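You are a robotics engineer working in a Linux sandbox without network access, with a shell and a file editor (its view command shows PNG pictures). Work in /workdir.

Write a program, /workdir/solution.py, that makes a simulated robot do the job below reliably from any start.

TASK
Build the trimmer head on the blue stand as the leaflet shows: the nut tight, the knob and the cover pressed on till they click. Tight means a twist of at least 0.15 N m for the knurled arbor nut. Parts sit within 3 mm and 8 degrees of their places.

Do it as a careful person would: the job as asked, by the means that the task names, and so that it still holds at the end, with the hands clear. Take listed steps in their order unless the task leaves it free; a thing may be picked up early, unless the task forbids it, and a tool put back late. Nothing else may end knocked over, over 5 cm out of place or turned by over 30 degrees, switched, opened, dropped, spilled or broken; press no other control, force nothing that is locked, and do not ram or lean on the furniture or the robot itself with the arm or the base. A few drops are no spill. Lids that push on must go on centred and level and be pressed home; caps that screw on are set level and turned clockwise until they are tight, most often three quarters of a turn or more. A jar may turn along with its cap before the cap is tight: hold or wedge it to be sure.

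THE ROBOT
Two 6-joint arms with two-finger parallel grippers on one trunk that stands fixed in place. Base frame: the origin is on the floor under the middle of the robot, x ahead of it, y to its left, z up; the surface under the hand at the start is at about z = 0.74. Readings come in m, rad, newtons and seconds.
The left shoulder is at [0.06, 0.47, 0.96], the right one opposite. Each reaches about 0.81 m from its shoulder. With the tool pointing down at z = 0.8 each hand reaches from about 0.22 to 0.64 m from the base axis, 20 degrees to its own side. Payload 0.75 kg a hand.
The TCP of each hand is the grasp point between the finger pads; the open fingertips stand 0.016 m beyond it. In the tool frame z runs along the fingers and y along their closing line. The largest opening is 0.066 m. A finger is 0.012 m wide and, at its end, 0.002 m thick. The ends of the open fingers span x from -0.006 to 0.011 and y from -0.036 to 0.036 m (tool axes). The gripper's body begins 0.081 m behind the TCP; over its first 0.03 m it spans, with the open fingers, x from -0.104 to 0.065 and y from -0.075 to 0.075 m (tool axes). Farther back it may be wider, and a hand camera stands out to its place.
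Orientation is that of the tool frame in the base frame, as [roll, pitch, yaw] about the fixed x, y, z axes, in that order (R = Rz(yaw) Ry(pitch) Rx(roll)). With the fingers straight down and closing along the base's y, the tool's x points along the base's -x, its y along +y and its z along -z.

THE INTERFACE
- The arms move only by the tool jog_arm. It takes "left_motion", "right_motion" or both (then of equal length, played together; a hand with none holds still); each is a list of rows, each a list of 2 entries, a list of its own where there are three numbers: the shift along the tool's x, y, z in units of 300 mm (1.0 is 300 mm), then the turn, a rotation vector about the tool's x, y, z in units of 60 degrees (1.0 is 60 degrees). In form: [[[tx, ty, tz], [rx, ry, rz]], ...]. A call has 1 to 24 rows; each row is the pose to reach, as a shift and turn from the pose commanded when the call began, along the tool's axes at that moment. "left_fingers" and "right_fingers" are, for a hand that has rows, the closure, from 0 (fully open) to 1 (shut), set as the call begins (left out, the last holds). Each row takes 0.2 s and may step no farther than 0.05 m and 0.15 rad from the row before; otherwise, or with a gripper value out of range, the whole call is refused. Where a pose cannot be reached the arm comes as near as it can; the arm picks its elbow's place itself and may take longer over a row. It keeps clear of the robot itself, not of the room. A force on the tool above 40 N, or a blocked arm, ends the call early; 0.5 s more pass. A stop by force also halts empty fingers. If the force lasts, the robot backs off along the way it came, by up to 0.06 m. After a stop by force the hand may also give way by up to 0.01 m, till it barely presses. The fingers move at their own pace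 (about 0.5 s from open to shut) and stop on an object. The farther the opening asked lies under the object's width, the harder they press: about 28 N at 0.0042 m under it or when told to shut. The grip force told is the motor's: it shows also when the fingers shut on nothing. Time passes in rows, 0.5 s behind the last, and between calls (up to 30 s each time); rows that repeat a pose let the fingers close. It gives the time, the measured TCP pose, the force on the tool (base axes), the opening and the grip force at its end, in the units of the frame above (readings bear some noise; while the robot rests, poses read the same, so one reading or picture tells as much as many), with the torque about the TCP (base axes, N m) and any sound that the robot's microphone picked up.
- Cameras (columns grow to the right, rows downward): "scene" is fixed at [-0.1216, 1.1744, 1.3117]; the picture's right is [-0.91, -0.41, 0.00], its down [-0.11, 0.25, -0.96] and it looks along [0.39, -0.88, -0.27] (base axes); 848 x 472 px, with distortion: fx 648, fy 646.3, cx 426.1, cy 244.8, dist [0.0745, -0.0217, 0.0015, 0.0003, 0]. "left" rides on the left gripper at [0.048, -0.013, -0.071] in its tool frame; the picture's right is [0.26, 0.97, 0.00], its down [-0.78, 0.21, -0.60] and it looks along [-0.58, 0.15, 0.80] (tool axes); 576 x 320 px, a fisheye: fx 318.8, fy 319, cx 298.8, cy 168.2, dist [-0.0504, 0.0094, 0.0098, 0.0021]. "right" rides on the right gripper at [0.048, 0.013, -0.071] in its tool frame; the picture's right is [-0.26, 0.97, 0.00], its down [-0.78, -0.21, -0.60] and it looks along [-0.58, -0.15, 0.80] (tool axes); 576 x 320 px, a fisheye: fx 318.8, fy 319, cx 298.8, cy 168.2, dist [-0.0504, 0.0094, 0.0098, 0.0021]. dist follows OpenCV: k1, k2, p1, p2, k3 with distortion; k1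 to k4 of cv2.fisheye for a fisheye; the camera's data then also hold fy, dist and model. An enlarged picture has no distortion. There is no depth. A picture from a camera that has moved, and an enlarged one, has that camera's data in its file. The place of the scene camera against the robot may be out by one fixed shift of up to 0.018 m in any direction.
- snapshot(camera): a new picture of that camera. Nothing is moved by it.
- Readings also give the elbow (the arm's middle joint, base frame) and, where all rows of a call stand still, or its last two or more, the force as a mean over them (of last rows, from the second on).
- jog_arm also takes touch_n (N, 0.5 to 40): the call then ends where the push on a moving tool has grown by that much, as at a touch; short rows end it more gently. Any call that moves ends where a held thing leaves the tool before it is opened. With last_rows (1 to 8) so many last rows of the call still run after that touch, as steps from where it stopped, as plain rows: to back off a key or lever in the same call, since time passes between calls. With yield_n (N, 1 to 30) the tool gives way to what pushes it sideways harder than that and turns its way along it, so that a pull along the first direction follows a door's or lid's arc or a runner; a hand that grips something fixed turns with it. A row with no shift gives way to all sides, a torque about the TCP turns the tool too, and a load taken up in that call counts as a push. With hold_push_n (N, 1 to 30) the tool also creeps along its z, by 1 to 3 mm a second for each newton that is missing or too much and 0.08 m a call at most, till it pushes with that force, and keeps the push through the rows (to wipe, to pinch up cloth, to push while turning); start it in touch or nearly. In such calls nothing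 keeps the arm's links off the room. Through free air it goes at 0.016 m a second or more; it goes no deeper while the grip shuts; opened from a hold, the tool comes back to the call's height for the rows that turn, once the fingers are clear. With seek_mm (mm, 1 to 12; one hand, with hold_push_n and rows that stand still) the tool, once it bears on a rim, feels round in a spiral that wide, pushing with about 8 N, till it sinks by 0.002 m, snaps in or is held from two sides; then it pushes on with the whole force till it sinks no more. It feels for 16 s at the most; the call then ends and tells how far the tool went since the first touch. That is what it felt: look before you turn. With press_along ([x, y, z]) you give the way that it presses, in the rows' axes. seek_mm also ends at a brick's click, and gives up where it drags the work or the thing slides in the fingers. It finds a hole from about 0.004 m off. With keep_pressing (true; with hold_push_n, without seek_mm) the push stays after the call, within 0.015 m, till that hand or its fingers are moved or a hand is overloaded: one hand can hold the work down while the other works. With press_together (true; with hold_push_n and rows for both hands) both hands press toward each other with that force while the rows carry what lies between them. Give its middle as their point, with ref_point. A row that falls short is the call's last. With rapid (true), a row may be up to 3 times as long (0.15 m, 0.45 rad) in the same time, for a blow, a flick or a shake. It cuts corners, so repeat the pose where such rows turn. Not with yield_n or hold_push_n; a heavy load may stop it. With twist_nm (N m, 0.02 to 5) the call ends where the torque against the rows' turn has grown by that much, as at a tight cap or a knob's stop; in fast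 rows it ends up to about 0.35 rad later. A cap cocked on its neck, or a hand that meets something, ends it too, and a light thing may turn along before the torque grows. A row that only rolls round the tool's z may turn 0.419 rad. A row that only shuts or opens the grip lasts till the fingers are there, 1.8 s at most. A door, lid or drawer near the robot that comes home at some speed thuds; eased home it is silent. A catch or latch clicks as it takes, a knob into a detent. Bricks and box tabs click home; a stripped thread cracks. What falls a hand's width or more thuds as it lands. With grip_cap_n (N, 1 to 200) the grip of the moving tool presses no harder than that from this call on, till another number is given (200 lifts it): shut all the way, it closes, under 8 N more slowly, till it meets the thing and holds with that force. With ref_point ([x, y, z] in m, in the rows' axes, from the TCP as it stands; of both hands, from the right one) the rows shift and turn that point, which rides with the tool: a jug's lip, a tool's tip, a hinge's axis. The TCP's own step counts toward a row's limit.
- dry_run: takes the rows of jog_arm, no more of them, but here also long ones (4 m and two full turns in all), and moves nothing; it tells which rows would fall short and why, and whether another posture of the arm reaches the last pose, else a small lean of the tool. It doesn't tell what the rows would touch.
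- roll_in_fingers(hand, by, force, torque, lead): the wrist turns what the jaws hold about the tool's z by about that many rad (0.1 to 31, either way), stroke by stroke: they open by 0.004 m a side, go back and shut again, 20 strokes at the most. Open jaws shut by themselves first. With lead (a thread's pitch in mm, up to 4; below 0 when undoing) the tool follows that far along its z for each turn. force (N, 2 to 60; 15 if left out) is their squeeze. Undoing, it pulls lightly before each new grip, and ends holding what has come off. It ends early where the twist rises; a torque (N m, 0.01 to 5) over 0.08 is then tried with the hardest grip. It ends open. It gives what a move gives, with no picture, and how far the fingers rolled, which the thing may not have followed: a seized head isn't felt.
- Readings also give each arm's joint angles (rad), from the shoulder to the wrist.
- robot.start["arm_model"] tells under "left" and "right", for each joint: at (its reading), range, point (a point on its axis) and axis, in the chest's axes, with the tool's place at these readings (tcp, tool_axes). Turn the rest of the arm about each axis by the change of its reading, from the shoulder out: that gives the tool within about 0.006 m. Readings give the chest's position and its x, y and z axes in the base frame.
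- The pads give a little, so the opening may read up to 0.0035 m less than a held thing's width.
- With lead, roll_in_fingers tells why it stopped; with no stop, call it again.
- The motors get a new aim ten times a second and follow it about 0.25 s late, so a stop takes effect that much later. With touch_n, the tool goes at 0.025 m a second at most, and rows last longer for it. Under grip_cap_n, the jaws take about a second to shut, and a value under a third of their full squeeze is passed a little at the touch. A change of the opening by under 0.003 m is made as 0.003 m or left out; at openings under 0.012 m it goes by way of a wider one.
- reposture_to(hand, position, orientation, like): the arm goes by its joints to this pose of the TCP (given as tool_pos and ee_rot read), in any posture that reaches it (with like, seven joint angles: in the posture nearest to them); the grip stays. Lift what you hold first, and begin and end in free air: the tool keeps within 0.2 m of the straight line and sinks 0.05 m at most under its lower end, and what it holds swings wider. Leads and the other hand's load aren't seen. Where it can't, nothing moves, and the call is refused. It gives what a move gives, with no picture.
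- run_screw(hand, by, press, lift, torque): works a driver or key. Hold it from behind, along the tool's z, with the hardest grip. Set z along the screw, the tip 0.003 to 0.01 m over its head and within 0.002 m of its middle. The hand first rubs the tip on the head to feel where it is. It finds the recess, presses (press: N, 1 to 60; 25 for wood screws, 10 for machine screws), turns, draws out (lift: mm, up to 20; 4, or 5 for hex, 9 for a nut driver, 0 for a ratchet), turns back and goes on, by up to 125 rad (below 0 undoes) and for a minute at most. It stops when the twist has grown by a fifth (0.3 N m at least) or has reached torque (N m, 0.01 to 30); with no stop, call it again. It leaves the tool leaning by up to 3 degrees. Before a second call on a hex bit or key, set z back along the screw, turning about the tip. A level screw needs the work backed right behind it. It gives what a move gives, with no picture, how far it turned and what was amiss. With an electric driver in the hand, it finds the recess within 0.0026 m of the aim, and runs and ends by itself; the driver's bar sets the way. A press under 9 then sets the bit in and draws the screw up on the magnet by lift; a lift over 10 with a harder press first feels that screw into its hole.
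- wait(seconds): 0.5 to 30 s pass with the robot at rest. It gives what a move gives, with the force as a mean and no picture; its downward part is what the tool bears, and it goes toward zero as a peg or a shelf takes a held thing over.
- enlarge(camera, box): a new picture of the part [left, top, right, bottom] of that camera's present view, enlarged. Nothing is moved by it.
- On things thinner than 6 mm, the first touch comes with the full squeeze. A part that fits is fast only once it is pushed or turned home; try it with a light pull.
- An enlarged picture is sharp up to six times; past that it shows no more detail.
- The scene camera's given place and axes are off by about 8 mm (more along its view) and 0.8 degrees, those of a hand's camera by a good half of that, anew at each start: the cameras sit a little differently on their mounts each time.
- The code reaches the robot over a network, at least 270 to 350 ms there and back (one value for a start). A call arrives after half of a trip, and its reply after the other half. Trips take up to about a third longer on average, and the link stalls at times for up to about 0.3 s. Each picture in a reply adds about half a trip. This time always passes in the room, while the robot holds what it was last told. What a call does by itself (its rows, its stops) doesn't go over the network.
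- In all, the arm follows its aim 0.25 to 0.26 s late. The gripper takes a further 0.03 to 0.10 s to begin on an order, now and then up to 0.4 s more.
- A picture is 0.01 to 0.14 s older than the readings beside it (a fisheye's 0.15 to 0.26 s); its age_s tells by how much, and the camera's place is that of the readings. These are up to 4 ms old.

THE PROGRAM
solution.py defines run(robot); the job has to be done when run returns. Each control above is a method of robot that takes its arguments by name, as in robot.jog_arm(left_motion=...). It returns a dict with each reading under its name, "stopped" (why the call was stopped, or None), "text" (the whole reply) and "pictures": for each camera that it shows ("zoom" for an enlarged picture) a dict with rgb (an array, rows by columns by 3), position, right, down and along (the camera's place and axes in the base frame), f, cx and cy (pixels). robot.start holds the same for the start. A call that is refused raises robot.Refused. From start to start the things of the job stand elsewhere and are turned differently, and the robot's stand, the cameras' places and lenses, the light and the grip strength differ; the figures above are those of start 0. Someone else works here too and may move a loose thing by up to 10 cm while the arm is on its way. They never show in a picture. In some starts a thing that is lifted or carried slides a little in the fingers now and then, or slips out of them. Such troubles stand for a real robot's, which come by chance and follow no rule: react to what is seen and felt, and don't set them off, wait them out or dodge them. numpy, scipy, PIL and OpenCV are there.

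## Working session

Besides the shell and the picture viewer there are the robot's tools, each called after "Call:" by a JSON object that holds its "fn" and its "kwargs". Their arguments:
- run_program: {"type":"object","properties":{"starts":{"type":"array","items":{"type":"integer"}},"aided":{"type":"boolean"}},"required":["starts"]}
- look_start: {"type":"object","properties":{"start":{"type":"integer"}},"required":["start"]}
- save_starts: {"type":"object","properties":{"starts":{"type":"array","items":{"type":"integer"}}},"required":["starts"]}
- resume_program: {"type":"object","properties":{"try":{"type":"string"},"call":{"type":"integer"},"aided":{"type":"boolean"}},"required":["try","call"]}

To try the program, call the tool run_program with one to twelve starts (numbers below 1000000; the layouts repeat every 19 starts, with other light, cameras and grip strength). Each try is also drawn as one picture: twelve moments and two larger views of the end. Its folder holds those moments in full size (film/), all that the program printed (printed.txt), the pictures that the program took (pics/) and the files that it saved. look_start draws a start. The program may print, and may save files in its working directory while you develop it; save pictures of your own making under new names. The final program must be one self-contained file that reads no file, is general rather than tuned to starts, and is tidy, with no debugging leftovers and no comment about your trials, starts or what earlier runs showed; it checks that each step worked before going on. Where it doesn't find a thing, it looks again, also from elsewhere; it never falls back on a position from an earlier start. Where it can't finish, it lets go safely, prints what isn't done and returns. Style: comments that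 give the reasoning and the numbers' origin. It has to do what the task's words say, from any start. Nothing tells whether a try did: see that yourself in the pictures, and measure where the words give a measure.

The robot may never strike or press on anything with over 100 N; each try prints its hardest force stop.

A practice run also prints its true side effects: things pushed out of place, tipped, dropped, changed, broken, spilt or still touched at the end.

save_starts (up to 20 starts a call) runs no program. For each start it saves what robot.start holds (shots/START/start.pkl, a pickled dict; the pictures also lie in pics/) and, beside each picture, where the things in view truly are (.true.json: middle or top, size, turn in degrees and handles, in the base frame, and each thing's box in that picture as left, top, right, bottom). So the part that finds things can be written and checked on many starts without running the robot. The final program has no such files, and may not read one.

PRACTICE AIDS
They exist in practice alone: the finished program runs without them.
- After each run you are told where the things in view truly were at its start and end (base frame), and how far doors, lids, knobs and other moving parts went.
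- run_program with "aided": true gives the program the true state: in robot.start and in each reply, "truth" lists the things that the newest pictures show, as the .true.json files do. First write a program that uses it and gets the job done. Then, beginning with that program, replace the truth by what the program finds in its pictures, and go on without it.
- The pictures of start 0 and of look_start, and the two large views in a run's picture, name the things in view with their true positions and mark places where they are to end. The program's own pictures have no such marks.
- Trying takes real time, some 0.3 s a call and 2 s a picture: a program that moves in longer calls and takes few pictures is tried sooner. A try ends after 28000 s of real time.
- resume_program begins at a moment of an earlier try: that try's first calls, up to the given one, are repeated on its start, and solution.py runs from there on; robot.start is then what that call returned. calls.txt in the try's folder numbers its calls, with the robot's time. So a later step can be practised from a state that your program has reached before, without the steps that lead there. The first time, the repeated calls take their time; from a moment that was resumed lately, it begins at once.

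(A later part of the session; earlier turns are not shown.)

```bash
cd /workdir && cat src/00_head.py src/10_shape.py src/30_arm.py
```

```text
"""Builds the trimmer head on the blue stand.

The leaflet's order: housing on the stand's key, washer, nut, two eyelets, spring,
spool, knob, cover.

The arms read their pose several degrees wrong and their joints stick, while the fits
have about a millimetre of play. So each part has an edge model that is fitted to
enlarged pictures of the hand cameras, and each grasp and each fit is steered by where
part, fingers and seat lie to one another in such pictures.

Poses are 4 x 4 matrices in metres and radians; the part models are in millimetres.
"""
from collections import namedtuple
from contextlib import suppress
from functools import cached_property
from itertools import product

import cv2
import numpy as np
from scipy.optimize import least_squares
from scipy.spatial.transform import Rotation

MM = 1e-3
DEG = np.pi / 180
UP = np.array([0.0, 0.0, 1.0])
TABLE = 0.74


class Trouble(Exception):
    """A step did not work out; the text says what was seen or felt."""


# ----------------------------------------------------------------------------- poses

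def rot(v):
    """Rotation matrix of a rotation vector."""
    return cv2.Rodrigues(np.asarray(v, float))[0]


def rotvec(R):
    return Rotation.from_matrix(R).as_rotvec()


def pose(R=None, p=(0, 0, 0)):
    T = np.eye(4)
    T[:3, 3] = p
    if R is not None:
        T[:3, :3] = R
    return T


def inv(T):
    return pose(T[:3, :3].T, -T[:3, :3].T @ T[:3, 3])


def apply(T, points):
    return np.asarray(points) @ T[:3, :3].T + T[:3, 3]


def shift(x=0.0, y=0.0, z=0.0):
    return pose(None, (x, y, z))


def spin(angle):
    return pose(rot(UP * angle))


def raised(T, height):
    return shift(z=height) @ T


def norm(v):
    return float(np.linalg.norm(v))


def unit(v):
    return np.asarray(v, float) / max(norm(v), 1e-12)


def wrap(angle, period=2 * np.pi):
    return (angle + period / 2) % period - period / 2


def between(a, b):
    """The angle between two directions."""
    return float(np.arccos(np.clip(unit(a) @ unit(b), -1, 1)))


def swing(a, b):
    """The least rotation that takes direction a to direction b."""
    return rot(unit(np.cross(a, b)) * between(a, b))


def heading(v):
    return float(np.arctan2(v[1], v[0]))


def flat(angle):
    return np.array([np.cos(angle), np.sin(angle), 0.0])


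def levelled(T):
    return shift(*T[:3, 3]) @ spin(heading(T[:, 0]))


def nudged(T, d):
    """T shifted by d[:3] and turned about its own origin by d[3:], both in outer axes."""
    return pose(rot(d[3:]) @ T[:3, :3], T[:3, 3] + d[:3])


def gap(A, B):
    """The d for which nudged(A, d) is B."""
    return np.r_[B[:3, 3] - A[:3, 3], rotvec(B[:3, :3] @ A[:3, :3].T)]


# ----------------------------------------------------------------------- part models

# How a part can rest on a flat top, as turns from upright.
UPRIGHT, UPSIDE_DOWN = np.eye(3), rot([0, np.pi, 0])
ON_X = [rot([0, side * np.pi / 2, 0]) for side in (1, -1)]
ON_Y = [rot([side * np.pi / 2, 0, 0]) for side in (1, -1)]


class Shape:
    """The edges that a part shows in a picture, and the solids that it is made of (mm).
    Its origin is the middle of its underside."""

    def __init__(self, name, colour, spacing, fold=0, rests=(UPRIGHT,)):
        self.name, self.colour, self.rests = name, colour, rests
        self.spacing = spacing      # between the sampled points of an edge
        self.fold = fold            # how often its look repeats round its z; 0 for always
        self.round = fold < 2       # it may be gripped and seated at any turn
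        self.either_end = False     # it may be seated with either end up
        self.sure = 0.5             # true fits score 0.6 to 0.9, chance ones up to 0.4
        self.points = np.zeros((0, 3))
        self.tangents = np.zeros((0, 3))
        self.walls = []             # (r, low z, high z): their outlines depend on the view
        self.brows = []             # rounded rims (r, z), which show only as an outline
        self.tubes = []             # (inner r, outer r, low z, high z)
        self.boxes, self.cuts = [], []

    @cached_property
    def height(self):
        return max([tube[3] for tube in self.tubes] + [hi[2] for _, hi in self.boxes]) * MM

    @cached_property
    def radius(self):
        return max([tube[1] for tube in self.tubes] + [norm(hi[:2]) for _, hi in self.boxes]) * MM

    @cached_property
    def extent(self):
        """The radius of a ball round the middle that holds the part."""
        return float(np.hypot(self.radius, self.height / 2))

    @cached_property
    def skin(self):
        """Points of the surface, a millimetre apart, in metres."""
        r, h = int(self.radius / MM) + 2, int(self.height / MM) + 3
        grid = np.mgrid[-r:r + 1, -r:r + 1, -1:h].transpose(1, 2, 3, 0).astype(np.float32)
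        solid = self.holds(grid, 0.4)
        core = np.all([np.roll(solid, step, axis) for step, axis in product((1, -1), range(3))], 0)
        return grid[solid & ~core] * MM

    @cached_property
    def lumps(self):
        """Sets of points whose convex hulls make up the silhouette."""
        return [self.skin[::11]]

    def middle(self, T):
        return apply(T, UP * self.height / 2)

    def centred(self, R, middle):
        """The pose with this turn and this middle."""
        return pose(R, middle) @ shift(z=-self.height / 2)

    def flipped(self, T):
        return self.centred(T[:3, :3] @ UPSIDE_DOWN, self.middle(T))

    def drop(self, R):
        """How far the lowest point lies under the middle when the part is turned by R."""
        return float(R[2, 2] * self.height / 2 - (self.skin @ R[2]).min())

    def rested(self, T):
        """T set exactly as the part rests on a flat top; None if it is tilted beyond a fit's error."""
        for rest in self.rests:
            up = T[:3, :3] @ rest[2]
            if self.round and abs(rest[2, 2]) < 0.5:
                up = UP - T[:3, 2] * T[2, 2]
            if between(up, UP) < 4 * DEG:
                return self.centred(swing(up, UP) @ T[:3, :3], self.middle(T))
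        return None

    def nearest(self, seat, T):
        """Of the poses that are as good as seat, the one nearest to T."""
        if self.either_end and T[:3, 2] @ seat[:3, 2] < 0:
            seat = self.flipped(seat)
        D = inv(seat) @ T
        turn = np.arctan2(D[1, 0] - D[0, 1], D[0, 0] + D[1, 1])
        return seat @ spin(turn if self.round else turn - wrap(turn, np.pi))

    # --- edges

    def add(self, points, tangents):
        self.points = np.vstack([self.points, points])
        self.tangents = np.vstack([self.tangents, tangents])

    def ring(self, r, z, keep=None):
        n = max(12, int(2 * np.pi * round(r) / self.spacing))
        a = (np.arange(n) + 0.5) * 2 * np.pi / n
        if keep:
            a = a[keep(a)]
        self.add(np.c_[r * np.cos(a), r * np.sin(a), 0 * a + z], np.c_[-np.sin(a), np.cos(a), 0 * a])

    def path(self, *corners):
        for a, b in zip(np.array(corners, float), np.array(corners[1:], float)):
            n = max(2, int(round(norm(b - a)) / self.spacing))
            self.add(a + np.outer((np.arange(n) + 0.5) / n, b - a), np.tile(unit(b - a), (n, 1)))

    def rectangle(self, x, y, z):
        self.path((x, y, z), (-x, y, z), (-x, -y, z), (x, -y, z), (x, y, z))

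    def edges(self, eye):
        """Edge points and their directions for a camera at eye (part frame, mm)."""
        points, tangents = [self.points], [self.tangents]
        for r, z0, z1 in self.walls:
            if norm(eye[:2]) > 1.15 * r:
                n = max(2, int(round(z1 - z0) / self.spacing))
                z = z0 + (np.arange(n) + 0.5) / n * (z1 - z0)
                for side in (-1, 1):
                    a = heading(eye) + side * np.arccos(r / norm(eye[:2]))
                    points.append(r * flat(a) + np.outer(z, UP))
                    tangents.append(np.tile(UP, (n, 1)))
        for r, z in self.brows:
            a = np.arange(0, 2 * np.pi, self.spacing / r)
            a = a[eye[0] * np.cos(a) + eye[1] * np.sin(a) < r]
            points.append(np.c_[r * np.cos(a), r * np.sin(a), 0 * a + z])
            tangents.append(np.c_[-np.sin(a), np.cos(a), 0 * a])
        return np.vstack(points), np.vstack(tangents)

    # --- solids

    def holds(self, P, grow=0.0):
        """Which points (part frame, mm) lie in the part, grown by so much."""
        r, z = np.hypot(P[..., 0], P[..., 1]), P[..., 2]
        inside = np.zeros(r.shape, bool)
        for r0, r1, z0, z1 in self.tubes:
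            inside |= (r >= r0 - grow * (r0 > 0)) & (r < r1 + grow) & (z > z0 - grow) & (z < z1 + grow)
        for lo, hi in self.boxes:
            inside |= in_box(P, lo, hi, grow)
        for lo, hi in self.cuts:
            inside &= ~in_box(P, lo, hi, -grow)
        return inside

    def hides(self, P, grow):
        return self.holds(P, grow)


def in_box(P, lo, hi, grow):
    inside = True
    for k in range(3):
        inside = inside & (P[..., k] > lo[k] - grow) & (P[..., k] < hi[k] + grow)
    return inside


# ------------------------------------------------------------------------------ arms

# From each joint to the next one with the arm straight up, as the robot's arm model has it.
LINKS = np.array([[0, 0, 0], [0.05955, 0, 0.3], [0, 0, 0.3], [0, 0, 0], [0, 0, 0.19975], [0, 0, 0]])
JOINTS = [0, 1, 3, 4, 5, 6]     # the third of the seven readings is a dummy
STIFFNESS = np.array([66, 185, 290, 70, 250, 20])   # N m / rad: force readings against aim less angle
# Where the hand cameras are said to sit on their tools (the mean of their given poses).
MOUNTS = {"left": pose(rot([-0.5438, -0.4190, 1.2641]), [0.0492, -0.0123, -0.0714]),
          "right": pose(rot([-0.4477, -0.5827, 1.7595]), [0.0467, 0.0123, -0.0718])}
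# The middle between the fingertips' ends, in the tool frame. All hand poses below are of this point.
TIP = shift(0.0027, 0.0, 0.0174)
WRIST_TO_TIP = LINKS[4, 2] + TIP[2, 3]
OPEN = 0.066
# Upper arm and forearm add up to 0.606 m; the rest is room for the aim's lead.
STRETCH = 0.592


def hand_down(facing, lean=0.0):
    """Fingers down, the camera looking toward heading facing, the tips leaning that way."""
    return rot(UP * facing) @ rot([0, -lean, 0]) @ np.diag([-1.0, 1.0, -1.0])


def lifted(poses, heights):
    poses = np.array(poses)
    poses[..., 2, 3] += heights
    return poses


class Arm:
    """One arm, steered by its joints.

    Each joint is a spring to its aim with dry friction: it stands still until the aim leads
    by some milliradians. The class keeps track of the aim and adds that lead to it."""

    def __init__(self, robot, side):
        self.robot, self.side = robot, side
        self.mirror = 1 if side == "right" else -1
        self.shoulder = np.array([0.06, -0.47 * self.mirror, 0.96])
        self.axes = np.array([[0, 0, self.mirror], [0, 1, 0]])[[0, 1, 1, 0, 1, 0]]
        self.limits = np.array(robot.start["arm_model"][side]["range"])[JOINTS]
        self.offsets = np.zeros(6)      # true joint angles less the read ones
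        self.mount, self.fingertips = MOUNTS[side], TIP
        self.lens = robot.start["pictures"][side]
        self.drift = np.zeros(6)        # how far the dead bands lie off their usual places
        self.load = self.grasp = None   # the part in the hand, and how it was taken
        self.hold = None                # its pose from the fingertips
        self.shut, self.clicks = False, 0
        self.read(robot.start)
        self.aim = self.q.copy()

    # --- kinematics

    def tool(self, q, point=(0, 0, 0)):
        """The tool's pose at these joint angles, and the Jacobian of a point of it."""
        T, axes, pivots = shift(*self.shoulder), [], []
        for axis, link, angle in zip(self.axes, LINKS, q):
            axes.append(T[:3, :3] @ axis)
            pivots.append(T[:3, 3])
            T = T @ pose(rot(axis * angle)) @ shift(*link)
        return T, np.vstack([np.cross(axes, apply(T, point) - pivots).T, np.array(axes).T])

    def tips(self, q=None):
        return self.tool((self.q if q is None else q) + self.offsets)[0] @ self.fingertips

    def eye(self, q=None):
        return self.tool((self.q if q is None else q) + self.offsets)[0] @ self.mount

    def jacobian(self, q, point=(0, 0, 0)):
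        return self.tool(q + self.offsets, apply(self.fingertips, point))[1]

    def solve(self, tools):
        """Joint angles for a stack of tool poses, and how far each puts the wrist from the shoulder."""
        wrist = tools[:, :3, 3] - LINKS[4, 2] * tools[:, :3, 2] - self.shoulder
        upper, fore, crank = norm(LINKS[1]), LINKS[2, 2], np.arctan2(LINKS[1, 0], LINKS[1, 2])
        stretch = np.linalg.norm(wrist, axis=1)
        bend = np.arccos(np.clip((stretch ** 2 - upper ** 2 - fore ** 2) / (2 * upper * fore), -1, 1))
        waist = np.arctan2(wrist[:, 1], wrist[:, 0])
        slope = np.arccos(wrist[:, 2] / stretch) - np.arctan2(fore * np.sin(bend), upper + fore * np.cos(bend))
        M = Rotation.from_euler("zy", np.c_[-waist, -slope - bend]).as_matrix() @ tools[:, :3, :3]
        return np.c_[self.mirror * waist, slope - crank, bend + crank,
                     self.mirror * np.arctan2(M[:, 1, 2], M[:, 0, 2]), np.arccos(np.clip(M[:, 2, 2], -1, 1)),
                     self.mirror * np.arctan2(M[:, 2, 1], -M[:, 2, 0])], stretch

    def postures(self, poses):
        """The joint readings that truly put the fingertips at these poses, the stretch, and
        which are possible. A straight wrist is singular, so it is kept bent."""
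        q, stretch = self.solve(poses @ inv(self.fingertips))
        q -= self.offsets
        inside = ((q > self.limits[:, 0] + 0.02) & (q < self.limits[:, 1] - 0.02)).all(1)
        return q, stretch, inside & (q[:, 4] > 0.12) & (q[:, 2] > 0.4) & (stretch < STRETCH + 0.006)

    def strain(self, poses):
        """What it costs to work at these poses: the arm's tremor grows toward full stretch,
        and the wrist steers badly when it is nearly straight or rolled far."""
        q, stretch, possible = self.postures(poses)
        possible &= (stretch < STRETCH) & (q[:, 4] > 0.3) & (np.abs(q[:, 3]) < 1.9) & (np.abs(q[:, 5]) < 2.9)
        cost = ((np.maximum(stretch - 0.54, 0) / 0.04) ** 2 + (np.maximum(0.6 - q[:, 4], 0) / 0.3) ** 2
                + 0.1 * q[:, 3] ** 2 + 0.04 * q[:, 5] ** 2)
        return np.where(possible, cost, np.inf)

    def need(self, T):
        q, _, possible = self.postures(T[None])
        if not possible[0]:
            raise Trouble(f"the {self.side} arm does not reach {np.round(T[:3, 3], 3)}")
        return q[0]

    def distance(self, points):
        return np.linalg.norm((points - self.shoulder)[..., :2], axis=-1)

    def bearing(self, point):
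        return heading(point - self.shoulder)

    def drawn_in(self, T, stretch=STRETCH):
        """T moved level toward the shoulder, as far as is needed to be within reach."""
        wrist = apply(T @ inv(self.fingertips), -LINKS[4]) - self.shoulder
        excess = norm(wrist[:2]) - np.sqrt(stretch ** 2 - wrist[2] ** 2)
< truncated 18 characters >ft(*-max(excess, 0) * flat(heading(wrist))) @ T

    def steered(self, q, point, goal):
        """q with the wrist turned so that a point of the hand is plumb over goal. Shoulder and
        elbow jump by millimetres when they are reversed, the wrist does not."""
        q = q.copy()
        for _ in range(2):
            miss = (goal - apply(self.tips(q), point))[:2]
            q[3:5] += np.linalg.solve(self.jacobian(q, point)[:2, 3:5], miss)
        return q

    # --- readings and commands

    def read(self, reply):
        name = self.side + "_"
        T = pose(Rotation.from_euler("xyz", reply[name + "ee_rot"]).as_matrix(), reply[name + "tool_pos"])
        # The tool's pose is read ten times finer than the joint angles are.
        coarse, fine = np.array(reply[name + "joint angles"])[JOINTS], self.solve(T[None])[0][0]
        self.q = fine if np.abs(fine - coarse).max() < 0.03 else coarse
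        self.force = np.array(reply[name + "contact_force"])
        self.moment = np.array(reply[name + "moment"])
        self.width = reply[name + "gripper_width"]
        self.listen(reply)

    def listen(self, reply):
        heard = [line for line in reply["text"].splitlines() if line.startswith("heard")]
        self.clicks += any("snap" in line or "click" in line for line in heard)
        return reply

    def dead_band(self, q):
        """The middle and the half width of the leads at which the joints stand still. The
        shoulder's grow with the weight's lever. (Measured as aim less reading, in free air.)"""
        lever = 0.306 * np.sin(q[1]) + 0.3 * np.sin(q[1] + q[2])
        return (self.drift + [0, -0.038 * lever, -0.008, 0, 0, 0],
                np.array([0.006, 0.028 * lever, 0.007, 0.003, 0.0025, 0.006]))

    def lead_for(self, force):
        """The lead with which the joints make the fingertips press with this force. A lead
        straight down would also shove sideways as hard, since the joints differ in stiffness."""
        return self.jacobian(self.q)[:3].T @ force / STIFFNESS

    def anchor(self, q):
        """Brings the arm to rest at q by an absolute command, which makes the aim known."""
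        aim = q + self.dead_band(q)[0]
        T = self.tool(aim)[0]
        self.read(self.robot.reposture_to(
            hand=self.side, position=list(T[:3, 3]), like=list(np.insert(aim, 2, 0)),
            orientation=list(Rotation.from_matrix(T[:3, :3]).as_euler("xyz"))))
        self.aim = aim

    def play(self, aims, **options):
        """Sends joint aims, one a row. Tells whether they ran to their end without the asked stop."""
        for first in range(0, len(aims), 24):
            base, rows = inv(self.tool(self.aim)[0]), []
            for aim in aims[first:first + 24]:
                D = base @ self.tool(aim)[0]
                rows.append([list(D[:3, 3] / 0.3), list(rotvec(D[:3, :3]) / (np.pi / 3))])
            reply = self.robot.jog_arm(**{self.side + "_motion": rows}, **options)
            self.read(reply)
            self.aim = np.array(aim)
            if reply["stopped"]:    # the aim is then a pose that the arm passed on its way
                self.aim = self.q
                with suppress(self.robot.Refused):
                    self.anchor(self.q)
            if self.load and (self.width < 1.5 * MM or "left the tool" in (reply["stopped"] or "")):
                part, self.load = self.load, None
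                part.lose(self.tips() @ self.hold)
                raise Trouble(f"the {part.shape.name} slipped out of the fingers")
            if reply["stopped"]:
                if "twist_nm" in options and "torque grew" in reply["stopped"]:
                    return False
                raise Trouble(reply["stopped"])
        return True

    def rows_to(self, start, end, stride=0.04):
        """Joint angles from start to end, in steps that a row may take."""
        rates = np.array([self.tool(start + share * (end - start))[1] @ (end - start) for share in (0, 0.5, 1)])
        n = int(np.linalg.norm(rates.reshape(3, 2, 3) / [[stride], [0.125]], axis=2).max()) + 1
        return [start + (end - start) * k / n for k in range(1, n + 1)]

    def follow(self, poses, stride):
        """Takes the fingertips through these poses in straight lines, each joint with its lead."""
        end, line = self.need(poses[-1]), []
        for a, b in zip([self.tips()] + poses, poses):
            way = gap(a, b)
            n = int(max(norm(way[:3]) / stride, norm(way[3:]) / 0.13)) + 1
            line += [self.drawn_in(nudged(a, way * k / n)) for k in range(1, n + 1)]
        path, _, possible = self.postures(np.array(line))
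        start, aims, before, way = self.q, [self.aim], self.q, np.zeros(6)
        for q in [*path[:-1][possible[:-1]], end]:
            way = np.where(np.abs(q - before) > 1e-5, np.sign(q - before), way)
            middle, half = self.dead_band(q)
            aims += self.rows_to(aims[-1], q + middle + way * half)
            before = q
        self.play(aims[1:])
        # A joint that slid ends at its dead band's edge; this keeps track of where the band lies.
        lead = self.aim - self.q - middle
        expected = np.where((self.q - start) * way > 0.002, way * half, np.clip(lead, -half, half))
        self.drift += np.clip(lead - expected, -0.008, 0.008) * [0.5, 0.5, 0.5, 0.2, 0.25, 0.3]

    def line_to(self, T):
        self.follow([T], 0.008)

    def rise(self, height):
        self.line_to(self.drawn_in(raised(self.tips(), height)))

    def headroom(self, poses, terrain):
        """How far the hand and its load have to be raised at these poses to pass over everything."""
        points = np.vstack([Fingers(self.width).skin, HAND_BODY])
        if self.load:
            points = np.vstack([points, apply(self.hold, self.load.shape.skin[::7])])
        return np.maximum(0.018 - terrain.room(poses, points, 15), 0)

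    def travel(self, T, terrain):
        """Up as far as the things on the way make it necessary, across, and down to T."""
        if self.shut and not self.load:     # a step was broken off, perhaps with the fingers on the stand
            self.grip(self.width + 0.01)
        start, end = [self.need(self.drawn_in(raised(at, 0.015))) for at in (self.tips(), T)]
        poses = np.array([self.tips(q) for q in [start] + self.rows_to(start, end, 0.025)])
        z = poses[:, 2, 3] + self.headroom(poses, terrain)
        z = np.minimum(np.maximum.accumulate(z), np.maximum.accumulate(z[::-1])[::-1])
        z = np.max([z, np.r_[z[1:], 0], np.r_[0, z[:-1]]], 0)
        self.follow([self.drawn_in(at) for at in lifted(poses, z - poses[:, 2, 3])] + [raised(T, 0.01), T], 0.03)

    def parked(self):
        return pose(hand_down(0), self.shoulder + [0.25, 0, 0.07])

    def start_up(self):
        self.anchor(self.need(self.parked()))
        self.grip(OPEN)

    def grip(self, opening):
        """Sets the fingers' opening, 0 to grip; the arm rests in the middle of its dead bands."""
        self.shut = opening == 0
        if self.shut or abs(min(opening, OPEN) - self.width) > 1.5 * MM:
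            rest = self.rows_to(self.aim, self.q + self.dead_band(self.q)[0])
            self.play(rest + rest[-1:] * 3, **{self.side + "_fingers": float(np.clip(1 - opening / OPEN, 0, 1))})

    # --- moves in touch

    def sink(self, T, point, depth, sway, turns):
        """One step down, a point of the hand kept plumb over where T has it. The wrist circles
        meanwhile: at rest the friction is so high that no chamfer would guide the part."""
        q = self.need(raised(self.tips(), -depth))
        q[0] = self.q[0]
        q[5] += gap(self.tips(q), T)[3:] @ self.jacobian(q)[3:, 5]
        q = self.steered(q, point, apply(T, point))
        middle, half = self.dead_band(q)
        end = q + middle + half * np.clip((q - self.q) / 0.002, -1, 1) * [0, 0.7, 0.7, 0, 0, 1]
        n, aims = 6 * turns + 2, []
        for k in range(1, n + 1):
            swerve = sway / WRIST_TO_TIP * min(1, 1.3 * np.sin(np.pi * k / n)) * flat(k * np.pi / 3)
            aims.append(self.aim + (end - self.aim) * min(1, k / 4) + np.r_[0, 0, 0, swerve])
        self.play(aims)

    def lower(self, T, point=(0, 0, 0), floor=0.0, patience=0, entry=0.0):
        """Lowers the hand toward T till it is floor above it or bears on something, and gives
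        its height over T. A step of 2.8 mm that is held up pushes with about 4 N, too little
        to turn a part in the pads. With patience, it then feels round in wider circles."""
        def off():
            return apply(self.tips(), point) - apply(T, point)

        lag = np.zeros(3)       # by how much the steps tend to miss
        stalls, extra, sway, feeling = 0, 0.0, 1.2 * MM, False
        for _ in range(2):
            if off()[2] > entry and norm(off()[:2]) > 2 * MM:
                self.sink(T, point, 0, sway, 1)
        for _ in range(50):
            height = off()[2]
            if height < floor + 0.8 * MM:
                break
            step = min(5 * MM if 9 * MM < height < entry - 6 * MM else 2.8 * MM, height - floor + 0.3 * MM)
            self.sink(shift(*-lag[:2]) @ T, point, step + lag[2] + extra, sway, 3 if feeling else 1)
            miss, engaged = off() - (height - step) * UP, patience > 0 and off()[2] < entry + 2 * MM
            slow = miss[2] > 0.7 * step
            if slow:
                # Friction alone reads up to 3.5 N. Under that, a joint may merely have stuck.
                bears = self.force[2] > 3.7 or extra > 2 * MM
                stalls, extra = stalls + bears, extra + 1.5 * MM * (not bears)
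                if stalls > patience or (engaged and off()[2] < 1.8 * MM):
                    break
            else:
                stalls, extra = 0, 0.0
                lag = np.clip(lag + 0.35 * miss * (not engaged), [-3 * MM, -3 * MM, -MM], 3 * MM)
            feeling = slow and engaged
            sway = min(sway + MM, 4 * MM) if feeling else min(sway, 2.2 * MM)
        return off()[2]

    def press(self):
        """Presses down ever harder, up to just under the robot's stop at 40 N, till it clicks."""
        aside = np.zeros(3)
        for newtons in 9, 15, 21, 26, 30, 33, 35:
            aim = self.q + self.dead_band(self.q)[0] + self.lead_for(aside - newtons * UP)
            self.play(self.rows_to(self.aim, aim, 0.004) + [aim])
            aside[:2] += 0.4 * self.force[:2]
            if self.clicks or norm(self.force) > 34:
                break
        self.play(self.rows_to(self.aim, self.q + self.dead_band(self.q)[0], 0.01))

    def drag(self, way):
        """Moves the fingertips level by way against friction, and gives the way they came. Each
        step adds to the push what the last fell short, and to the leads what the hand strayed."""
        start, along, push, lead = self.tips(), unit(way), 4.0, np.zeros(6)
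        done = wanted = 0.0
        with suppress(Trouble):
            for _ in range(int(norm(way) / 0.01) + 8):
                push = np.clip(push + np.clip(300 * (wanted - done), -1, 3), 0, 22)
                lead = 0.85 * lead + 0.5 * (self.need(shift(*along * done) @ start) - self.q)
                wanted = min(done + 0.012, norm(way))
                q = self.need(shift(*along * wanted) @ start)
                self.play(self.rows_to(self.aim, q + self.dead_band(q)[0] + lead + self.lead_for(push * along), 0.006))
                done = (self.tips() - start)[:3, 3] @ along
                if done > norm(way) - 0.003 or self.tips()[2, 3] > start[2, 3] + 6 * MM or norm(self.force) > 27:
                    break
        self.play(self.rows_to(self.aim, self.q + self.dead_band(self.q)[0], 0.01))
        return (self.tips() - start)[:3, 3] * [1, 1, 0]

    def roll(self, angle, axis, depth=0.0, **options):
        """Rolls the hand to this angle (clockwise from above) and lowers it by the shoulder.
        The fingertips lie 3 mm off the last joint's axis, so the wrist keeps them over axis."""
        turn = self.mirror * angle - self.q[5]
        way = np.array([0, -depth / self.jacobian(self.q)[2, 1], 0, 0, 0, turn])
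        middle, half = self.dead_band(self.q)
        lead = middle + half * np.sign(way)
        n = max(int(abs(turn) / 0.4) + 1, 4)
        aims = [self.steered(self.q + way * k / n, (0, 0, 0), axis) + lead for k in range(1, n + 1)]
        return self.play(aims + aims[-1:], rapid=True, **options)

    def stroke(self, point, angle, **options):
        """Rolls the open fingers back round point, grips, turns clockwise by angle and lets go.
        Gives how far they turned, and whether the asked twist stopped them."""
        high = self.tips()[2, 3] - point[2]
        self.roll(-angle / 2, point, high - np.sign(high) * MM if abs(high) > 2 * MM else 0)
        self.grip(0)
        if self.width < 0.015:
            raise Trouble("the fingers missed the nut")
        start = self.q[5]
        resisted = not self.roll(angle / 2, point, **options)
        self.grip(0.028)
        return abs(self.q[5] - start), resisted

    # --- the hand's camera

    def gaze(self, point, distance, turn=0.0, lean=0.0, off=0.47, lowest=TABLE + 0.13):
        """A hand pose whose camera sees point from about so far, off rad from the fingers'
        direction: 0.47 is between the fingertips. Turn is from facing outward."""
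        camera = apply(inv(self.fingertips), self.mount[:3, 3])
        ray = unit([-np.tan(off), camera[1] / camera[2], 1])
        for outward in np.arange(0, 0.55, 0.05):
            R = rot(np.cross(flat(self.bearing(point)), UP) * outward) @ hand_down(self.bearing(point) + turn, lean)
            high_enough = (lowest - point[2] + (R @ camera)[2]) / -(R @ ray)[2]
            T = pose(R, point - R @ (camera + ray * max(distance, high_enough)))
            if self.postures(T[None])[1][0] < 0.575:
                break
        return self.drawn_in(T, 0.58)

    def screens(self):
        """What the hand puts in its own camera's way."""
        held = [(self.load.shape, self.tips() @ self.hold)] if self.load else []
        return [(Fingers(self.width), self.tips())] + held

    def glance(self):
        picture = self.listen(self.robot.snapshot(camera=self.side))["pictures"][self.side]
        return Glance(picture, self.eye(), self.screens())

    def look(self, point, radius):
        """An enlarged picture of what lies within radius of a point, as far as it is in view."""
        size = np.array(self.lens["rgb"].shape[1::-1])
        half = self.lens["f"] * np.arctan2(radius, norm(point - self.eye()[:3, 3]))
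        half = int(np.clip(half, 48, size[1] // 2))     # under 48 px it gets no sharper
        x, y = np.clip(fisheye(self.lens, self.eye(), point), half, size - half).astype(int).tolist()
        reply = self.robot.enlarge(camera=self.side, box=[x - half, y - half, x + half, y + half])
        return View(self.listen(reply)["pictures"]["zoom"], self.eye())
```

```bash
cd /workdir && cat src/80_job.py src/50_terrain.py
```

```text
# --------------------------------------------------------------------------- the job

REACH = 0.572           # up to here from its shoulder, a hand can stand upright over the nut
NUT_HOME = 38 * MM      # the nut's height on the stand when it bears on the washer
PITCH = 1.5 * MM
SNAPPING = KNOB, COVER
TIGHT = 0.15            # N m, from the task


class Job(Bench):
    """Each step tells whether its aim is reached; else it does the next thing toward it."""

    def __init__(self, robot):
        super().__init__(robot)
        self.home = None        # the stand's place, once it has been drawn from there

    def build(self):
        for arm in self.arms:
            arm.start_up()
        self.get_bearings()
        self.survey()
        for _ in range(len(LEAFLET) + 3):
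            if not self.loose:
                return self.persist(self.push_stand_back)
            if self.loose[0].shape in (HOUSING, NUT):
                self.persist(self.draw_stand_near)
            self.persist(self.mount)
        raise Trouble("parts that were mounted keep coming off")

    def persist(self, step):
        troubles = []
        for _ in range(18):
            try:
                self.find_missing()
                if step():
                    return
            except Trouble as trouble:
                troubles.append(trouble)
                if len(troubles) > 7:
                    raise
        raise Trouble("it does not come right")

    def give_up(self):
        """Puts down what a hand holds, on a free spot if there is one, and takes the hands away."""
        for _ in range(3):
            with suppress(Trouble):
                if self.holder:
                    self.carry(self.holder.load, [])
                return self.park()

    # --- parts

    def seats(self, shape):
        how = HANDLING[shape]
        seat = self.head.T @ self.head.shape.place(how.on) @ shift(z=how.z * MM)
        seats = [seat]
        if shape is EYELET:
            filled = [self.head.T @ T for member, T in self.head.shape.members if member is EYELET]
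            seats = [slot for slot in (seat @ shift(SLOT), seat @ shift(-SLOT))
                     if all(norm((slot - T)[:3, 3]) > 0.02 for T in filled)]
        return seats if shape.round else seats + [seat @ spin(np.pi) for seat in seats]

    def seat_for(self, shape, T):
        return shape.nearest(min(self.seats(shape), key=lambda seat: norm((seat - T)[:3, 3])), T)

    def mount(self):
        """Brings the leaflet's next part to its seat, and sees that it is there."""
        part, shape = self.loose[0], self.loose[0].shape
        for later in self.loose[1:]:
            if later not in self.lying() or norm((later.middle - self.head.middle)[:2]) < HOUSING.radius:
                self.carry(later, [])
                return False
        if not self.holder:
            if shape is HOUSING and not self.on_head(part.middle):
                self.inspect(self.head)     # the housing in the hand will hide the key
            self.inspect(part)
            seat = self.seat_for(shape, part.T)
            if shape is NUT:
                seat = raised(seat, NUT_HOME - HANDLING[NUT].z * MM)
            *aside, high = part.middle - shape.middle(seat)
            # The fits leave under 2 mm of play; the rest is for the error of seeing.
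            in_line = norm(aside) < 3.5 * MM and norm(gap(seat, part.T)[3:]) < 7 * DEG
            down = abs(high) < (6 if shape in SNAPPING else 2.8) * MM
            if in_line and down and (part.fast or shape not in (NUT, *SNAPPING)):
                self.loose.remove(part)
                sits = seat if shape in (WASHER, NUT) else part.T
                self.head.shape = Head(self.head.shape.members + [(shape, inv(self.head.T) @ sits)])
                return True
            if in_line and down and shape in SNAPPING:
                arm = self.take(part, Plan(self.arms, shape, self.terrain(part), [seat]))
                self.snap_on(arm)
                return False
            if in_line and shape is NUT and high < 12 * MM:
                self.tighten(part, min(high, 9 * MM))
                return False
            if in_line and shape is SPOOL and high < 0:
                self.doubt(SPRING)      # without it the spool sits 5 mm lower
                return False
        self.carry(part, self.seats(shape))
        return False

    def doubt(self, shape):
        """Counts a part that was mounted as loose again, so that it is looked at anew."""
        part, head = Thing(shape), self.head.shape
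        part.T = self.head.T @ head.place(shape)
        self.head.shape = Head([member for member in head.members if member[0] is not shape])
        self.loose.insert(0, part)

    def carry(self, part, seats, keep_free=()):
        """Takes the part one stage on its way: to a seat, or to a spot where it is gripped anew."""
        plan = Plan(self.arms, part.shape, self.terrain(part, keep_free), seats)
        if not self.holder:
            part.failures *= self.on_head(part.middle)
            self.take(part, plan).rise(0.045)
        arm = self.holder
        self.see_held(arm)
        T, seating = plan.put(arm, may_seat=part.failures < 2)
        if seating:
            part.failures += 1
            self.insert(arm, T @ arm.hold)
        else:
            self.set_down(arm, T @ arm.hold)

    def take(self, part, plan):
        """Grips a part where it lies, and gives the arm."""
        arm, grasp, T = plan.pick(part.T, self.terrain(part), part.missed)
        shape, G, before = part.shape, inv(part.T) @ T, part.T
        self.see_before(arm, part, T, 0.045)
        now = shape.nearest(part.T, before)
        if norm(gap(before, now)[3:]) > 8 * DEG:
            raise Trouble(f"the {shape.name} lies otherwise than it seemed to")
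        T = now @ G
        part.missed.append(T)
        arm.grip(grasp.opening)
        entry = apply(part.T, shape.skin)[:, 2].max() - T[2, 3] + 2 * MM
        self.move(arm, raised(T, entry + 7 * MM))
        # Where the tips are to graze the ground, they are let down till they feel it.
        grazing = self.terrain(part).room(T[None], Fingers(grasp.opening).skin, 1)[0] < MM
        if arm.lower(T, floor=-(4 if grazing else 0.5) * MM, entry=entry) > 2.5 * MM:
            raise Trouble(f"the fingers met something on their way to the {shape.name}")
        arm.grip(0)
        # The pads give, so the opening may read up to 3.5 mm less than the part's width.
        if not max(grasp.width - 4 * MM, 1.5 * MM) < arm.width < grasp.width + 2 * MM:
            arm.grip(grasp.opening)
            raise Trouble(f"the fingers did not close on the {shape.name} as planned")
        arm.load, arm.grasp, arm.hold, arm.clicks = part, grasp, inv(arm.tips()) @ part.T, 0
        arm.hold[1, 3] = inv(G)[1, 3]       # the fingers centre it
        part.fast, part.missed = False, []
        return arm

    def let_go(self, arm, play):
        part, arm.load = arm.load, None
        part.T = arm.tips() @ arm.hold
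        arm.grip(arm.grasp.width + play)
        arm.rise(0.025)

    def set_down(self, arm, place):
        shape = arm.load.shape
        self.move(arm, raised(place, 0.012) @ inv(arm.hold))
        self.see_held(arm)
        arm.lower(place @ inv(arm.hold), shape.middle(arm.hold), floor=-4 * MM)
        self.let_go(arm, arm.grasp.opening - arm.grasp.width)

    def view_seat(self, arm, T):
        """Looks at the head from as near to T as the part in the hand leaves it in sight."""
        free = free_pixels(arm.lens, arm.eye(), arm.screens())
        skin = self.head.shape.skin
        points = apply(self.head.T, skin[::len(skin) // 300])
        poses = np.array([arm.drawn_in(shift(*aside * flat(k * np.pi / 6) + above * UP) @ T, 0.58)
                          for aside in (0, 0.03, 0.06, 0.09, 0.12) for k in range(12) for above in (0, 0.04)])
        poses = lifted(poses, arm.headroom(poses, self.terrain()))
        poses = poses[arm.postures(poses)[2]]
        camera = inv(arm.tips()) @ arm.eye()
        seen = sampled(free, np.array([fisheye(arm.lens, at @ camera, points) for at in poses])).mean(1)
        away = np.linalg.norm((poses - T)[:, :3, 3], axis=1)
        self.hover(arm, poses[np.argmax(np.minimum(seen, 0.55) - 1.5 * away)])
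        self.see(arm, self.head, 0.012)
        base = HANDLING[arm.load.shape].on
        if base is not STAND:
            self.see_member(arm, base)

    def insert(self, arm, place):
        part, shape = arm.load, arm.load.shape
        entry = HANDLING[shape].entry * MM
        self.view_seat(arm, raised(place, entry + 0.02) @ inv(arm.hold))
        seat = self.seat_for(shape, place)
        for _ in range(2):
            hold = arm.hold
            self.move(arm, raised(seat, entry + 7 * MM) @ inv(hold))
            self.see_held(arm)
            if norm(gap(hold, arm.hold) / np.repeat([2 * MM, 1.5 * DEG], 3)) < 1:
                break
        T = seat @ inv(arm.hold)
        foot = apply(inv(T), shape.middle(seat) - UP * shape.height / 2)
        # Where the fingers would land before the part does, it is let go to slide home.
        floor = max(1.5 * MM - self.terrain().room(T[None], Fingers(arm.grasp.width + RELEASE).skin, 1)[0], -2 * MM)
        arm.clicks = 0
        height = arm.lower(T, foot, floor, 3, entry)
        for turn in 2, -2, 4, -4:
            if shape is HOUSING and 2 * MM < height < 7 * MM:       # it sits on top of the key
                height = arm.lower(seat @ spin(turn * DEG) @ inv(arm.hold), foot, floor, 1, entry)
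        if height > max(floor + 2.2 * MM, HANDLING[shape].guided * MM):
            arm.rise(entry + 0.01 - height)
            raise Trouble(f"the {shape.name} stops {height / MM:.0f} mm above its seat")
        if shape in SNAPPING:
            self.snap_on(arm)
        else:
            self.let_go(arm, RELEASE)
        part.T = seat

    def snap_on(self, arm):
        part = arm.load
        with suppress(Trouble):
            arm.press()
        part.fast = arm.clicks > 0
        if arm.load:
            self.let_go(arm, RELEASE)

    def tighten(self, nut, loose):
        """Runs the nut down by loose, till the twist rises, and then pulls it tight. Those last
        strokes are short, since fingers that slip for long roll off the nut."""
        arm = self.nearest_arm(self.head.middle)

        def on_nut():
            height = NUT_HOME + max(loose, 0) + 4 * MM
            return pose(hand_down(arm.bearing(self.head.middle)), self.head.T[:3, 3] + height * UP)

        self.hover(arm, raised(on_nut(), 0.07))
        self.see(arm, self.head, 0.008)
        arm.grip(0.032)
        self.move(arm, raised(on_nut(), 0.021))
        if arm.lower(on_nut(), entry=0.014) > 2.5 * MM:
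            raise Trouble("the fingers met something on their way to the nut")
        stops = 0
        # The thread may take some turns late, so this goes on past the reckoned number of turns.
        while stops < 2 and loose > -4 * PITCH:
            angle = 1.6 if stops else np.clip(2 * np.pi * loose / PITCH + 0.6, 2.8, 5.4)
            turned, resisted = arm.stroke(on_nut()[:3, 3], angle, twist_nm=TIGHT)
            loose, stops = loose - max(turned, 1) * PITCH / (2 * np.pi), (stops + 1) * resisted
        # After such a stop the hand swings back and loosens the nut, so the last stroke has none.
        arm.stroke(on_nut()[:3, 3], 1.2)
        nut.fast = stops == 2
        nut.T = NUT.centred(nut.T[:3, :3], self.head.T[:3, 3] + (NUT_HOME + max(loose, 0) + NUT.height / 2) * UP)
        arm.rise(0.025)

    # --- the stand

    def draw_stand_near(self):
        """The nut can only be turned by an upright hand, so a far stand is drawn nearer first.
        It weighs more than a hand may lift, and slides on the table."""
        if not self.holder and min(arm.distance(self.head.middle) for arm in self.arms) < REACH:
            return True
        way, in_the_way = self.stand_way()
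        if self.holder or in_the_way:
            part = self.holder.load if self.holder else in_the_way[0]
            if not self.holder:
                self.inspect(part)
            self.carry(part, [], [(LANE, shift(*share * way) @ self.head.T) for share in (0, 0.5, 1)])
            return False
        self.inspect(self.head)
        grasps = grasps_of(STAND)
        if len(self.head.shape.members) > 1:    # the housing covers the hub, so by the stud
            grasps = [Grasp(raised(grasp.G, 21 * MM), 0.01, 0.024, 0) for grasp in grasps]
        starts = self.head.T @ TURNS
        poses = starts[:, None] @ np.array([grasp.G for grasp in grasps])
        # The pads creep off the hub when they are pulled edgewise, so pulling flat is preferred.
        cost = (handling_costs(self.arms, self.terrain(), starts, grasps)
                + handling_costs(self.arms, self.terrain(self.head), shift(*way) @ starts, grasps)
                - 2 * np.abs(poses[..., :3, 1] @ unit(way))[..., None])
        if np.isinf(cost.min()):
            raise Trouble("the stand is out of reach")
        start, index, side = np.unravel_index(cost.argmin(), cost.shape)
        arm, T = self.arms[side], poses[start, index]
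        edgewise = np.cross(T[:3, 1], UP)
        self.shove(arm, shift(*-4 * MM * (edgewise @ unit(way)) * edgewise) @ T, grasps[index].opening, 0, way)
        return False

    def stand_way(self):
        """The best shift that brings the stand within reach, and the parts that lie in its way."""
        here, terrain = self.head.T[:3, 3], self.terrain()
        ways = np.mgrid[-0.25:0:0.01, -0.2:0.2:0.01, 0:1].reshape(3, -1).T
        distances = np.array([arm.distance(here + ways) for arm in self.arms])
        near = distances.min(0) < REACH - 0.02
        ways, lengths = ways[near], np.linalg.norm(ways[near], axis=1)
        # Short, within the other arm's reach too, and not toward the table's edge.
        cost = lengths + np.maximum(distances.max(0)[near] - 0.61, 0) + 4 * terrain.outside[terrain.cells(here + ways)]

        def gaps(shape, T):
            points = (apply(T, shape.skin[::13]) - here) * [1, 1, 0]
            ahead = points @ ways.T / lengths
            aside = (points ** 2).sum(1)[:, None] - ahead ** 2 + np.maximum(ahead - lengths, 0) ** 2
            return np.sqrt(np.where(ahead > 0, np.abs(aside), 1).min(0)) - STAND.radius

        for board in self.boards:
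            cost += np.interp(gaps(*board), [0, 0.004, 0.015], [1, 0.05, 0])
        rooms = [gaps(part.shape, part.T) if part in self.lying() else 1 + 0 * cost for part in self.loose]
        best = np.argmin(cost + np.interp(rooms, [0.0059, 0.006, 0.025], [0.08, 0.02, 0]).sum(0))
        return ways[best], [part for part, room in zip(self.loose, rooms) if room[best] < 0.006]

    def push_stand_back(self):
        """Returns the stand to its place, with the open fingers against its rim."""
        if self.home is None or norm(self.home - self.head.T[:3, 3]) < 0.025:
            return True
        self.inspect(self.head)
        back, terrain, options = self.home - self.head.T[:3, 3], self.terrain(), []
        for arm, turn, lean in product(self.arms, np.linspace(-0.8, 0.8, 9), (0.45, 0.32, 0.2, 0.1, 0)):
            along = flat(heading(back) + turn)
            # The open fingers touch the rim when their tips are 62 mm from the stand's axis.
            T = pose(hand_down(heading(along), lean), self.head.T[:3, 3] - 0.072 * along + 4.5 * MM * UP)
            way = (0.01 + back @ along) * along
            cost = arm.strain(np.array([T, shift(*way) @ T])).max() + terrain.cost(T[None], OPEN)[0] + 10 * abs(turn)
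            options.append((cost, arm, T, way))
        cost, arm, T, way = min(options, key=lambda option: option[0])
        if np.isinf(cost):
            raise Trouble("there is no room to push the stand back")
        self.shove(arm, T, OPEN, OPEN, way)
        return False

    def shove(self, arm, T, opening, holding, way):
        """Sets the fingers on the stand at T, slides it, and looks how far it has come."""
        G = inv(self.head.T) @ T
        self.see_before(arm, self.head, T, 0.07)
        before = self.head.T
        if self.home is None:
            self.home = before[:3, 3]
        arm.grip(opening)
        self.move(arm, raised(before @ G, 0.019))
        if arm.lower(before @ G, entry=0.011) > 3.5 * MM:
            raise Trouble("the fingers met something on their way to the stand")
        arm.grip(holding)
        self.head.T = shift(*arm.drag(way)) @ before
        arm.grip(opening)
        if holding:
            arm.line_to(shift(*-6 * MM * unit(way)) @ arm.tips())
        arm.rise(0.03)
        self.inspect(self.head, 0.035)


def run(robot):
    job = Job(robot)
    try:
        job.build()
        job.park()
    except (Trouble, robot.Refused) as trouble:
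        left = ", ".join(part.shape.name for part in job.loose) or "the stand's return to its place"
        print(f"Not done: {left}. Last trouble: {trouble}")
        with suppress(robot.Refused):
            job.give_up()

# ------------------------------------------------------------------------ free space

def hand_body():
    """Points on the gripper's body, its camera and the wrist, from the fingertips. The first
    two blocks are the body's given bounds."""
    blocks = [(-107, 62, 75, 98), (-107, 62, 75, 130), (30, 62, 30, 80), (-45, 45, 45, 217)]
    return MM * np.array([(x, y, -back) for far, near, side, back in blocks
                          for x in np.linspace(far, near, (near - far) // 20 + 2)
                          for y in np.linspace(-side, side, side // 10 + 2)])


HAND_BODY = hand_body()


class Terrain:
    """A map, in cells of 1 mm, of the heights that the hand has to stay above.

    The hand comes and goes plumb, so what is clear at the bottom is clear all the way."""

    CORNER, SIZE = np.array([0.0, -0.85]), (950, 1700)

    def __init__(self, things, outline):
        z = np.full(self.SIZE, TABLE, np.float32)
        for shape, T in things:
            points = apply(T, shape.skin)
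            np.maximum.at(z, self.cells(points), points[:, 2].astype(np.float32))
        self.outline = outline
        # The leaflet (0.27 m high, leaning back by 20 degrees) and the baskets stand at least
        # 25 mm beyond the work's outline, never on the robot's side of it.
        beyond = self.distances(np.vstack([outline, [(0, -0.7, 0), (0, 0.7, 0)]]))
        z = np.maximum(z, TABLE + np.clip((beyond - 0.025) / 0.35, 0, 0.27))
        z[:195] = np.maximum(z[:195], 0.84)     # the robot's own platform
        self.maps = {0: z}

    def heights(self, points, margin):
        """The greatest height within a margin (mm) of each point."""
        if margin not in self.maps:
            self.maps[margin] = cv2.dilate(self.maps[0], disc(margin))
        return self.maps[margin][self.cells(points)]

    def cells(self, points):
        cells = ((points[..., :2] - self.CORNER) / MM + 0.5).astype(np.int32)
        return tuple(np.clip(cells[..., k], 0, self.SIZE[k] - 1) for k in range(2))

    def distances(self, points):
        """A map of the distance to the points' convex hull."""
        outside = np.ones(self.SIZE, np.uint8)
        cv2.fillConvexPoly(outside, cv2.convexHull(np.column_stack(self.cells(points)[::-1])), 0)
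        return cv2.distanceTransform(outside, cv2.DIST_L2, 5) * np.float32(MM)

    @cached_property
    def outside(self):
        """A map of the distance from the work's outline."""
        return self.distances(self.outline)

    def room(self, poses, points, margin):
        """At each pose, the least height of these points of the hand over the map."""
        rooms = []
        for first in range(0, len(poses), 500):
            T = poses[first:first + 500]
            P = points @ T[:, :3, :3].transpose(0, 2, 1) + T[:, None, :3, 3]
            rooms.append((P[..., 2] - self.heights(P, margin)).min(1))
        return np.concatenate(rooms + [[]])

    def cost(self, poses, opening):
        """Infinite where the hand would touch something, 1 where a finger comes within 5 mm."""
        fingers = Fingers(opening).skin
        cost = np.where(self.room(poses, HAND_BODY, 5) < 2 * MM, np.inf, 0)
        for margin, worse in (5, 1), (1, np.inf):
            test = np.flatnonzero(cost == (worse > 1))
            cost[test[self.room(poses[test], fingers, margin) < 0]] = worse
        return cost

    def spots(self, radius, arms):
        """Level free places for a part, those that both arms reach best first."""
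        points = np.mgrid[0.24:0.8:0.01, -0.6:0.6:0.01, 0:1].reshape(3, -1).T
        # The table is sure to go on for 0.1 m round the work's outline.
        points = points[self.outside[self.cells(points)] < 0.05]
        round_it = np.array([share * (radius + 0.01) * flat(a) for share in np.linspace(0, 1, 6)
                             for a in np.arange(0, 2 * np.pi, 0.2)])
        heights = self.heights(points[:, None] + round_it, 5)
        points[:, 2] = heights[:, 0]
        points = points[(np.ptp(heights, axis=1) < MM) & (points[:, 2] < BOARD_TOP + MM)]
        spots = []
        for point in points[np.argsort(np.max([arm.distance(points) for arm in arms], 0))]:
            if all(norm(point - other) > 0.03 + 0.002 * len(spots) for other in spots):
                spots.append(point)
        return spots[:18]
```

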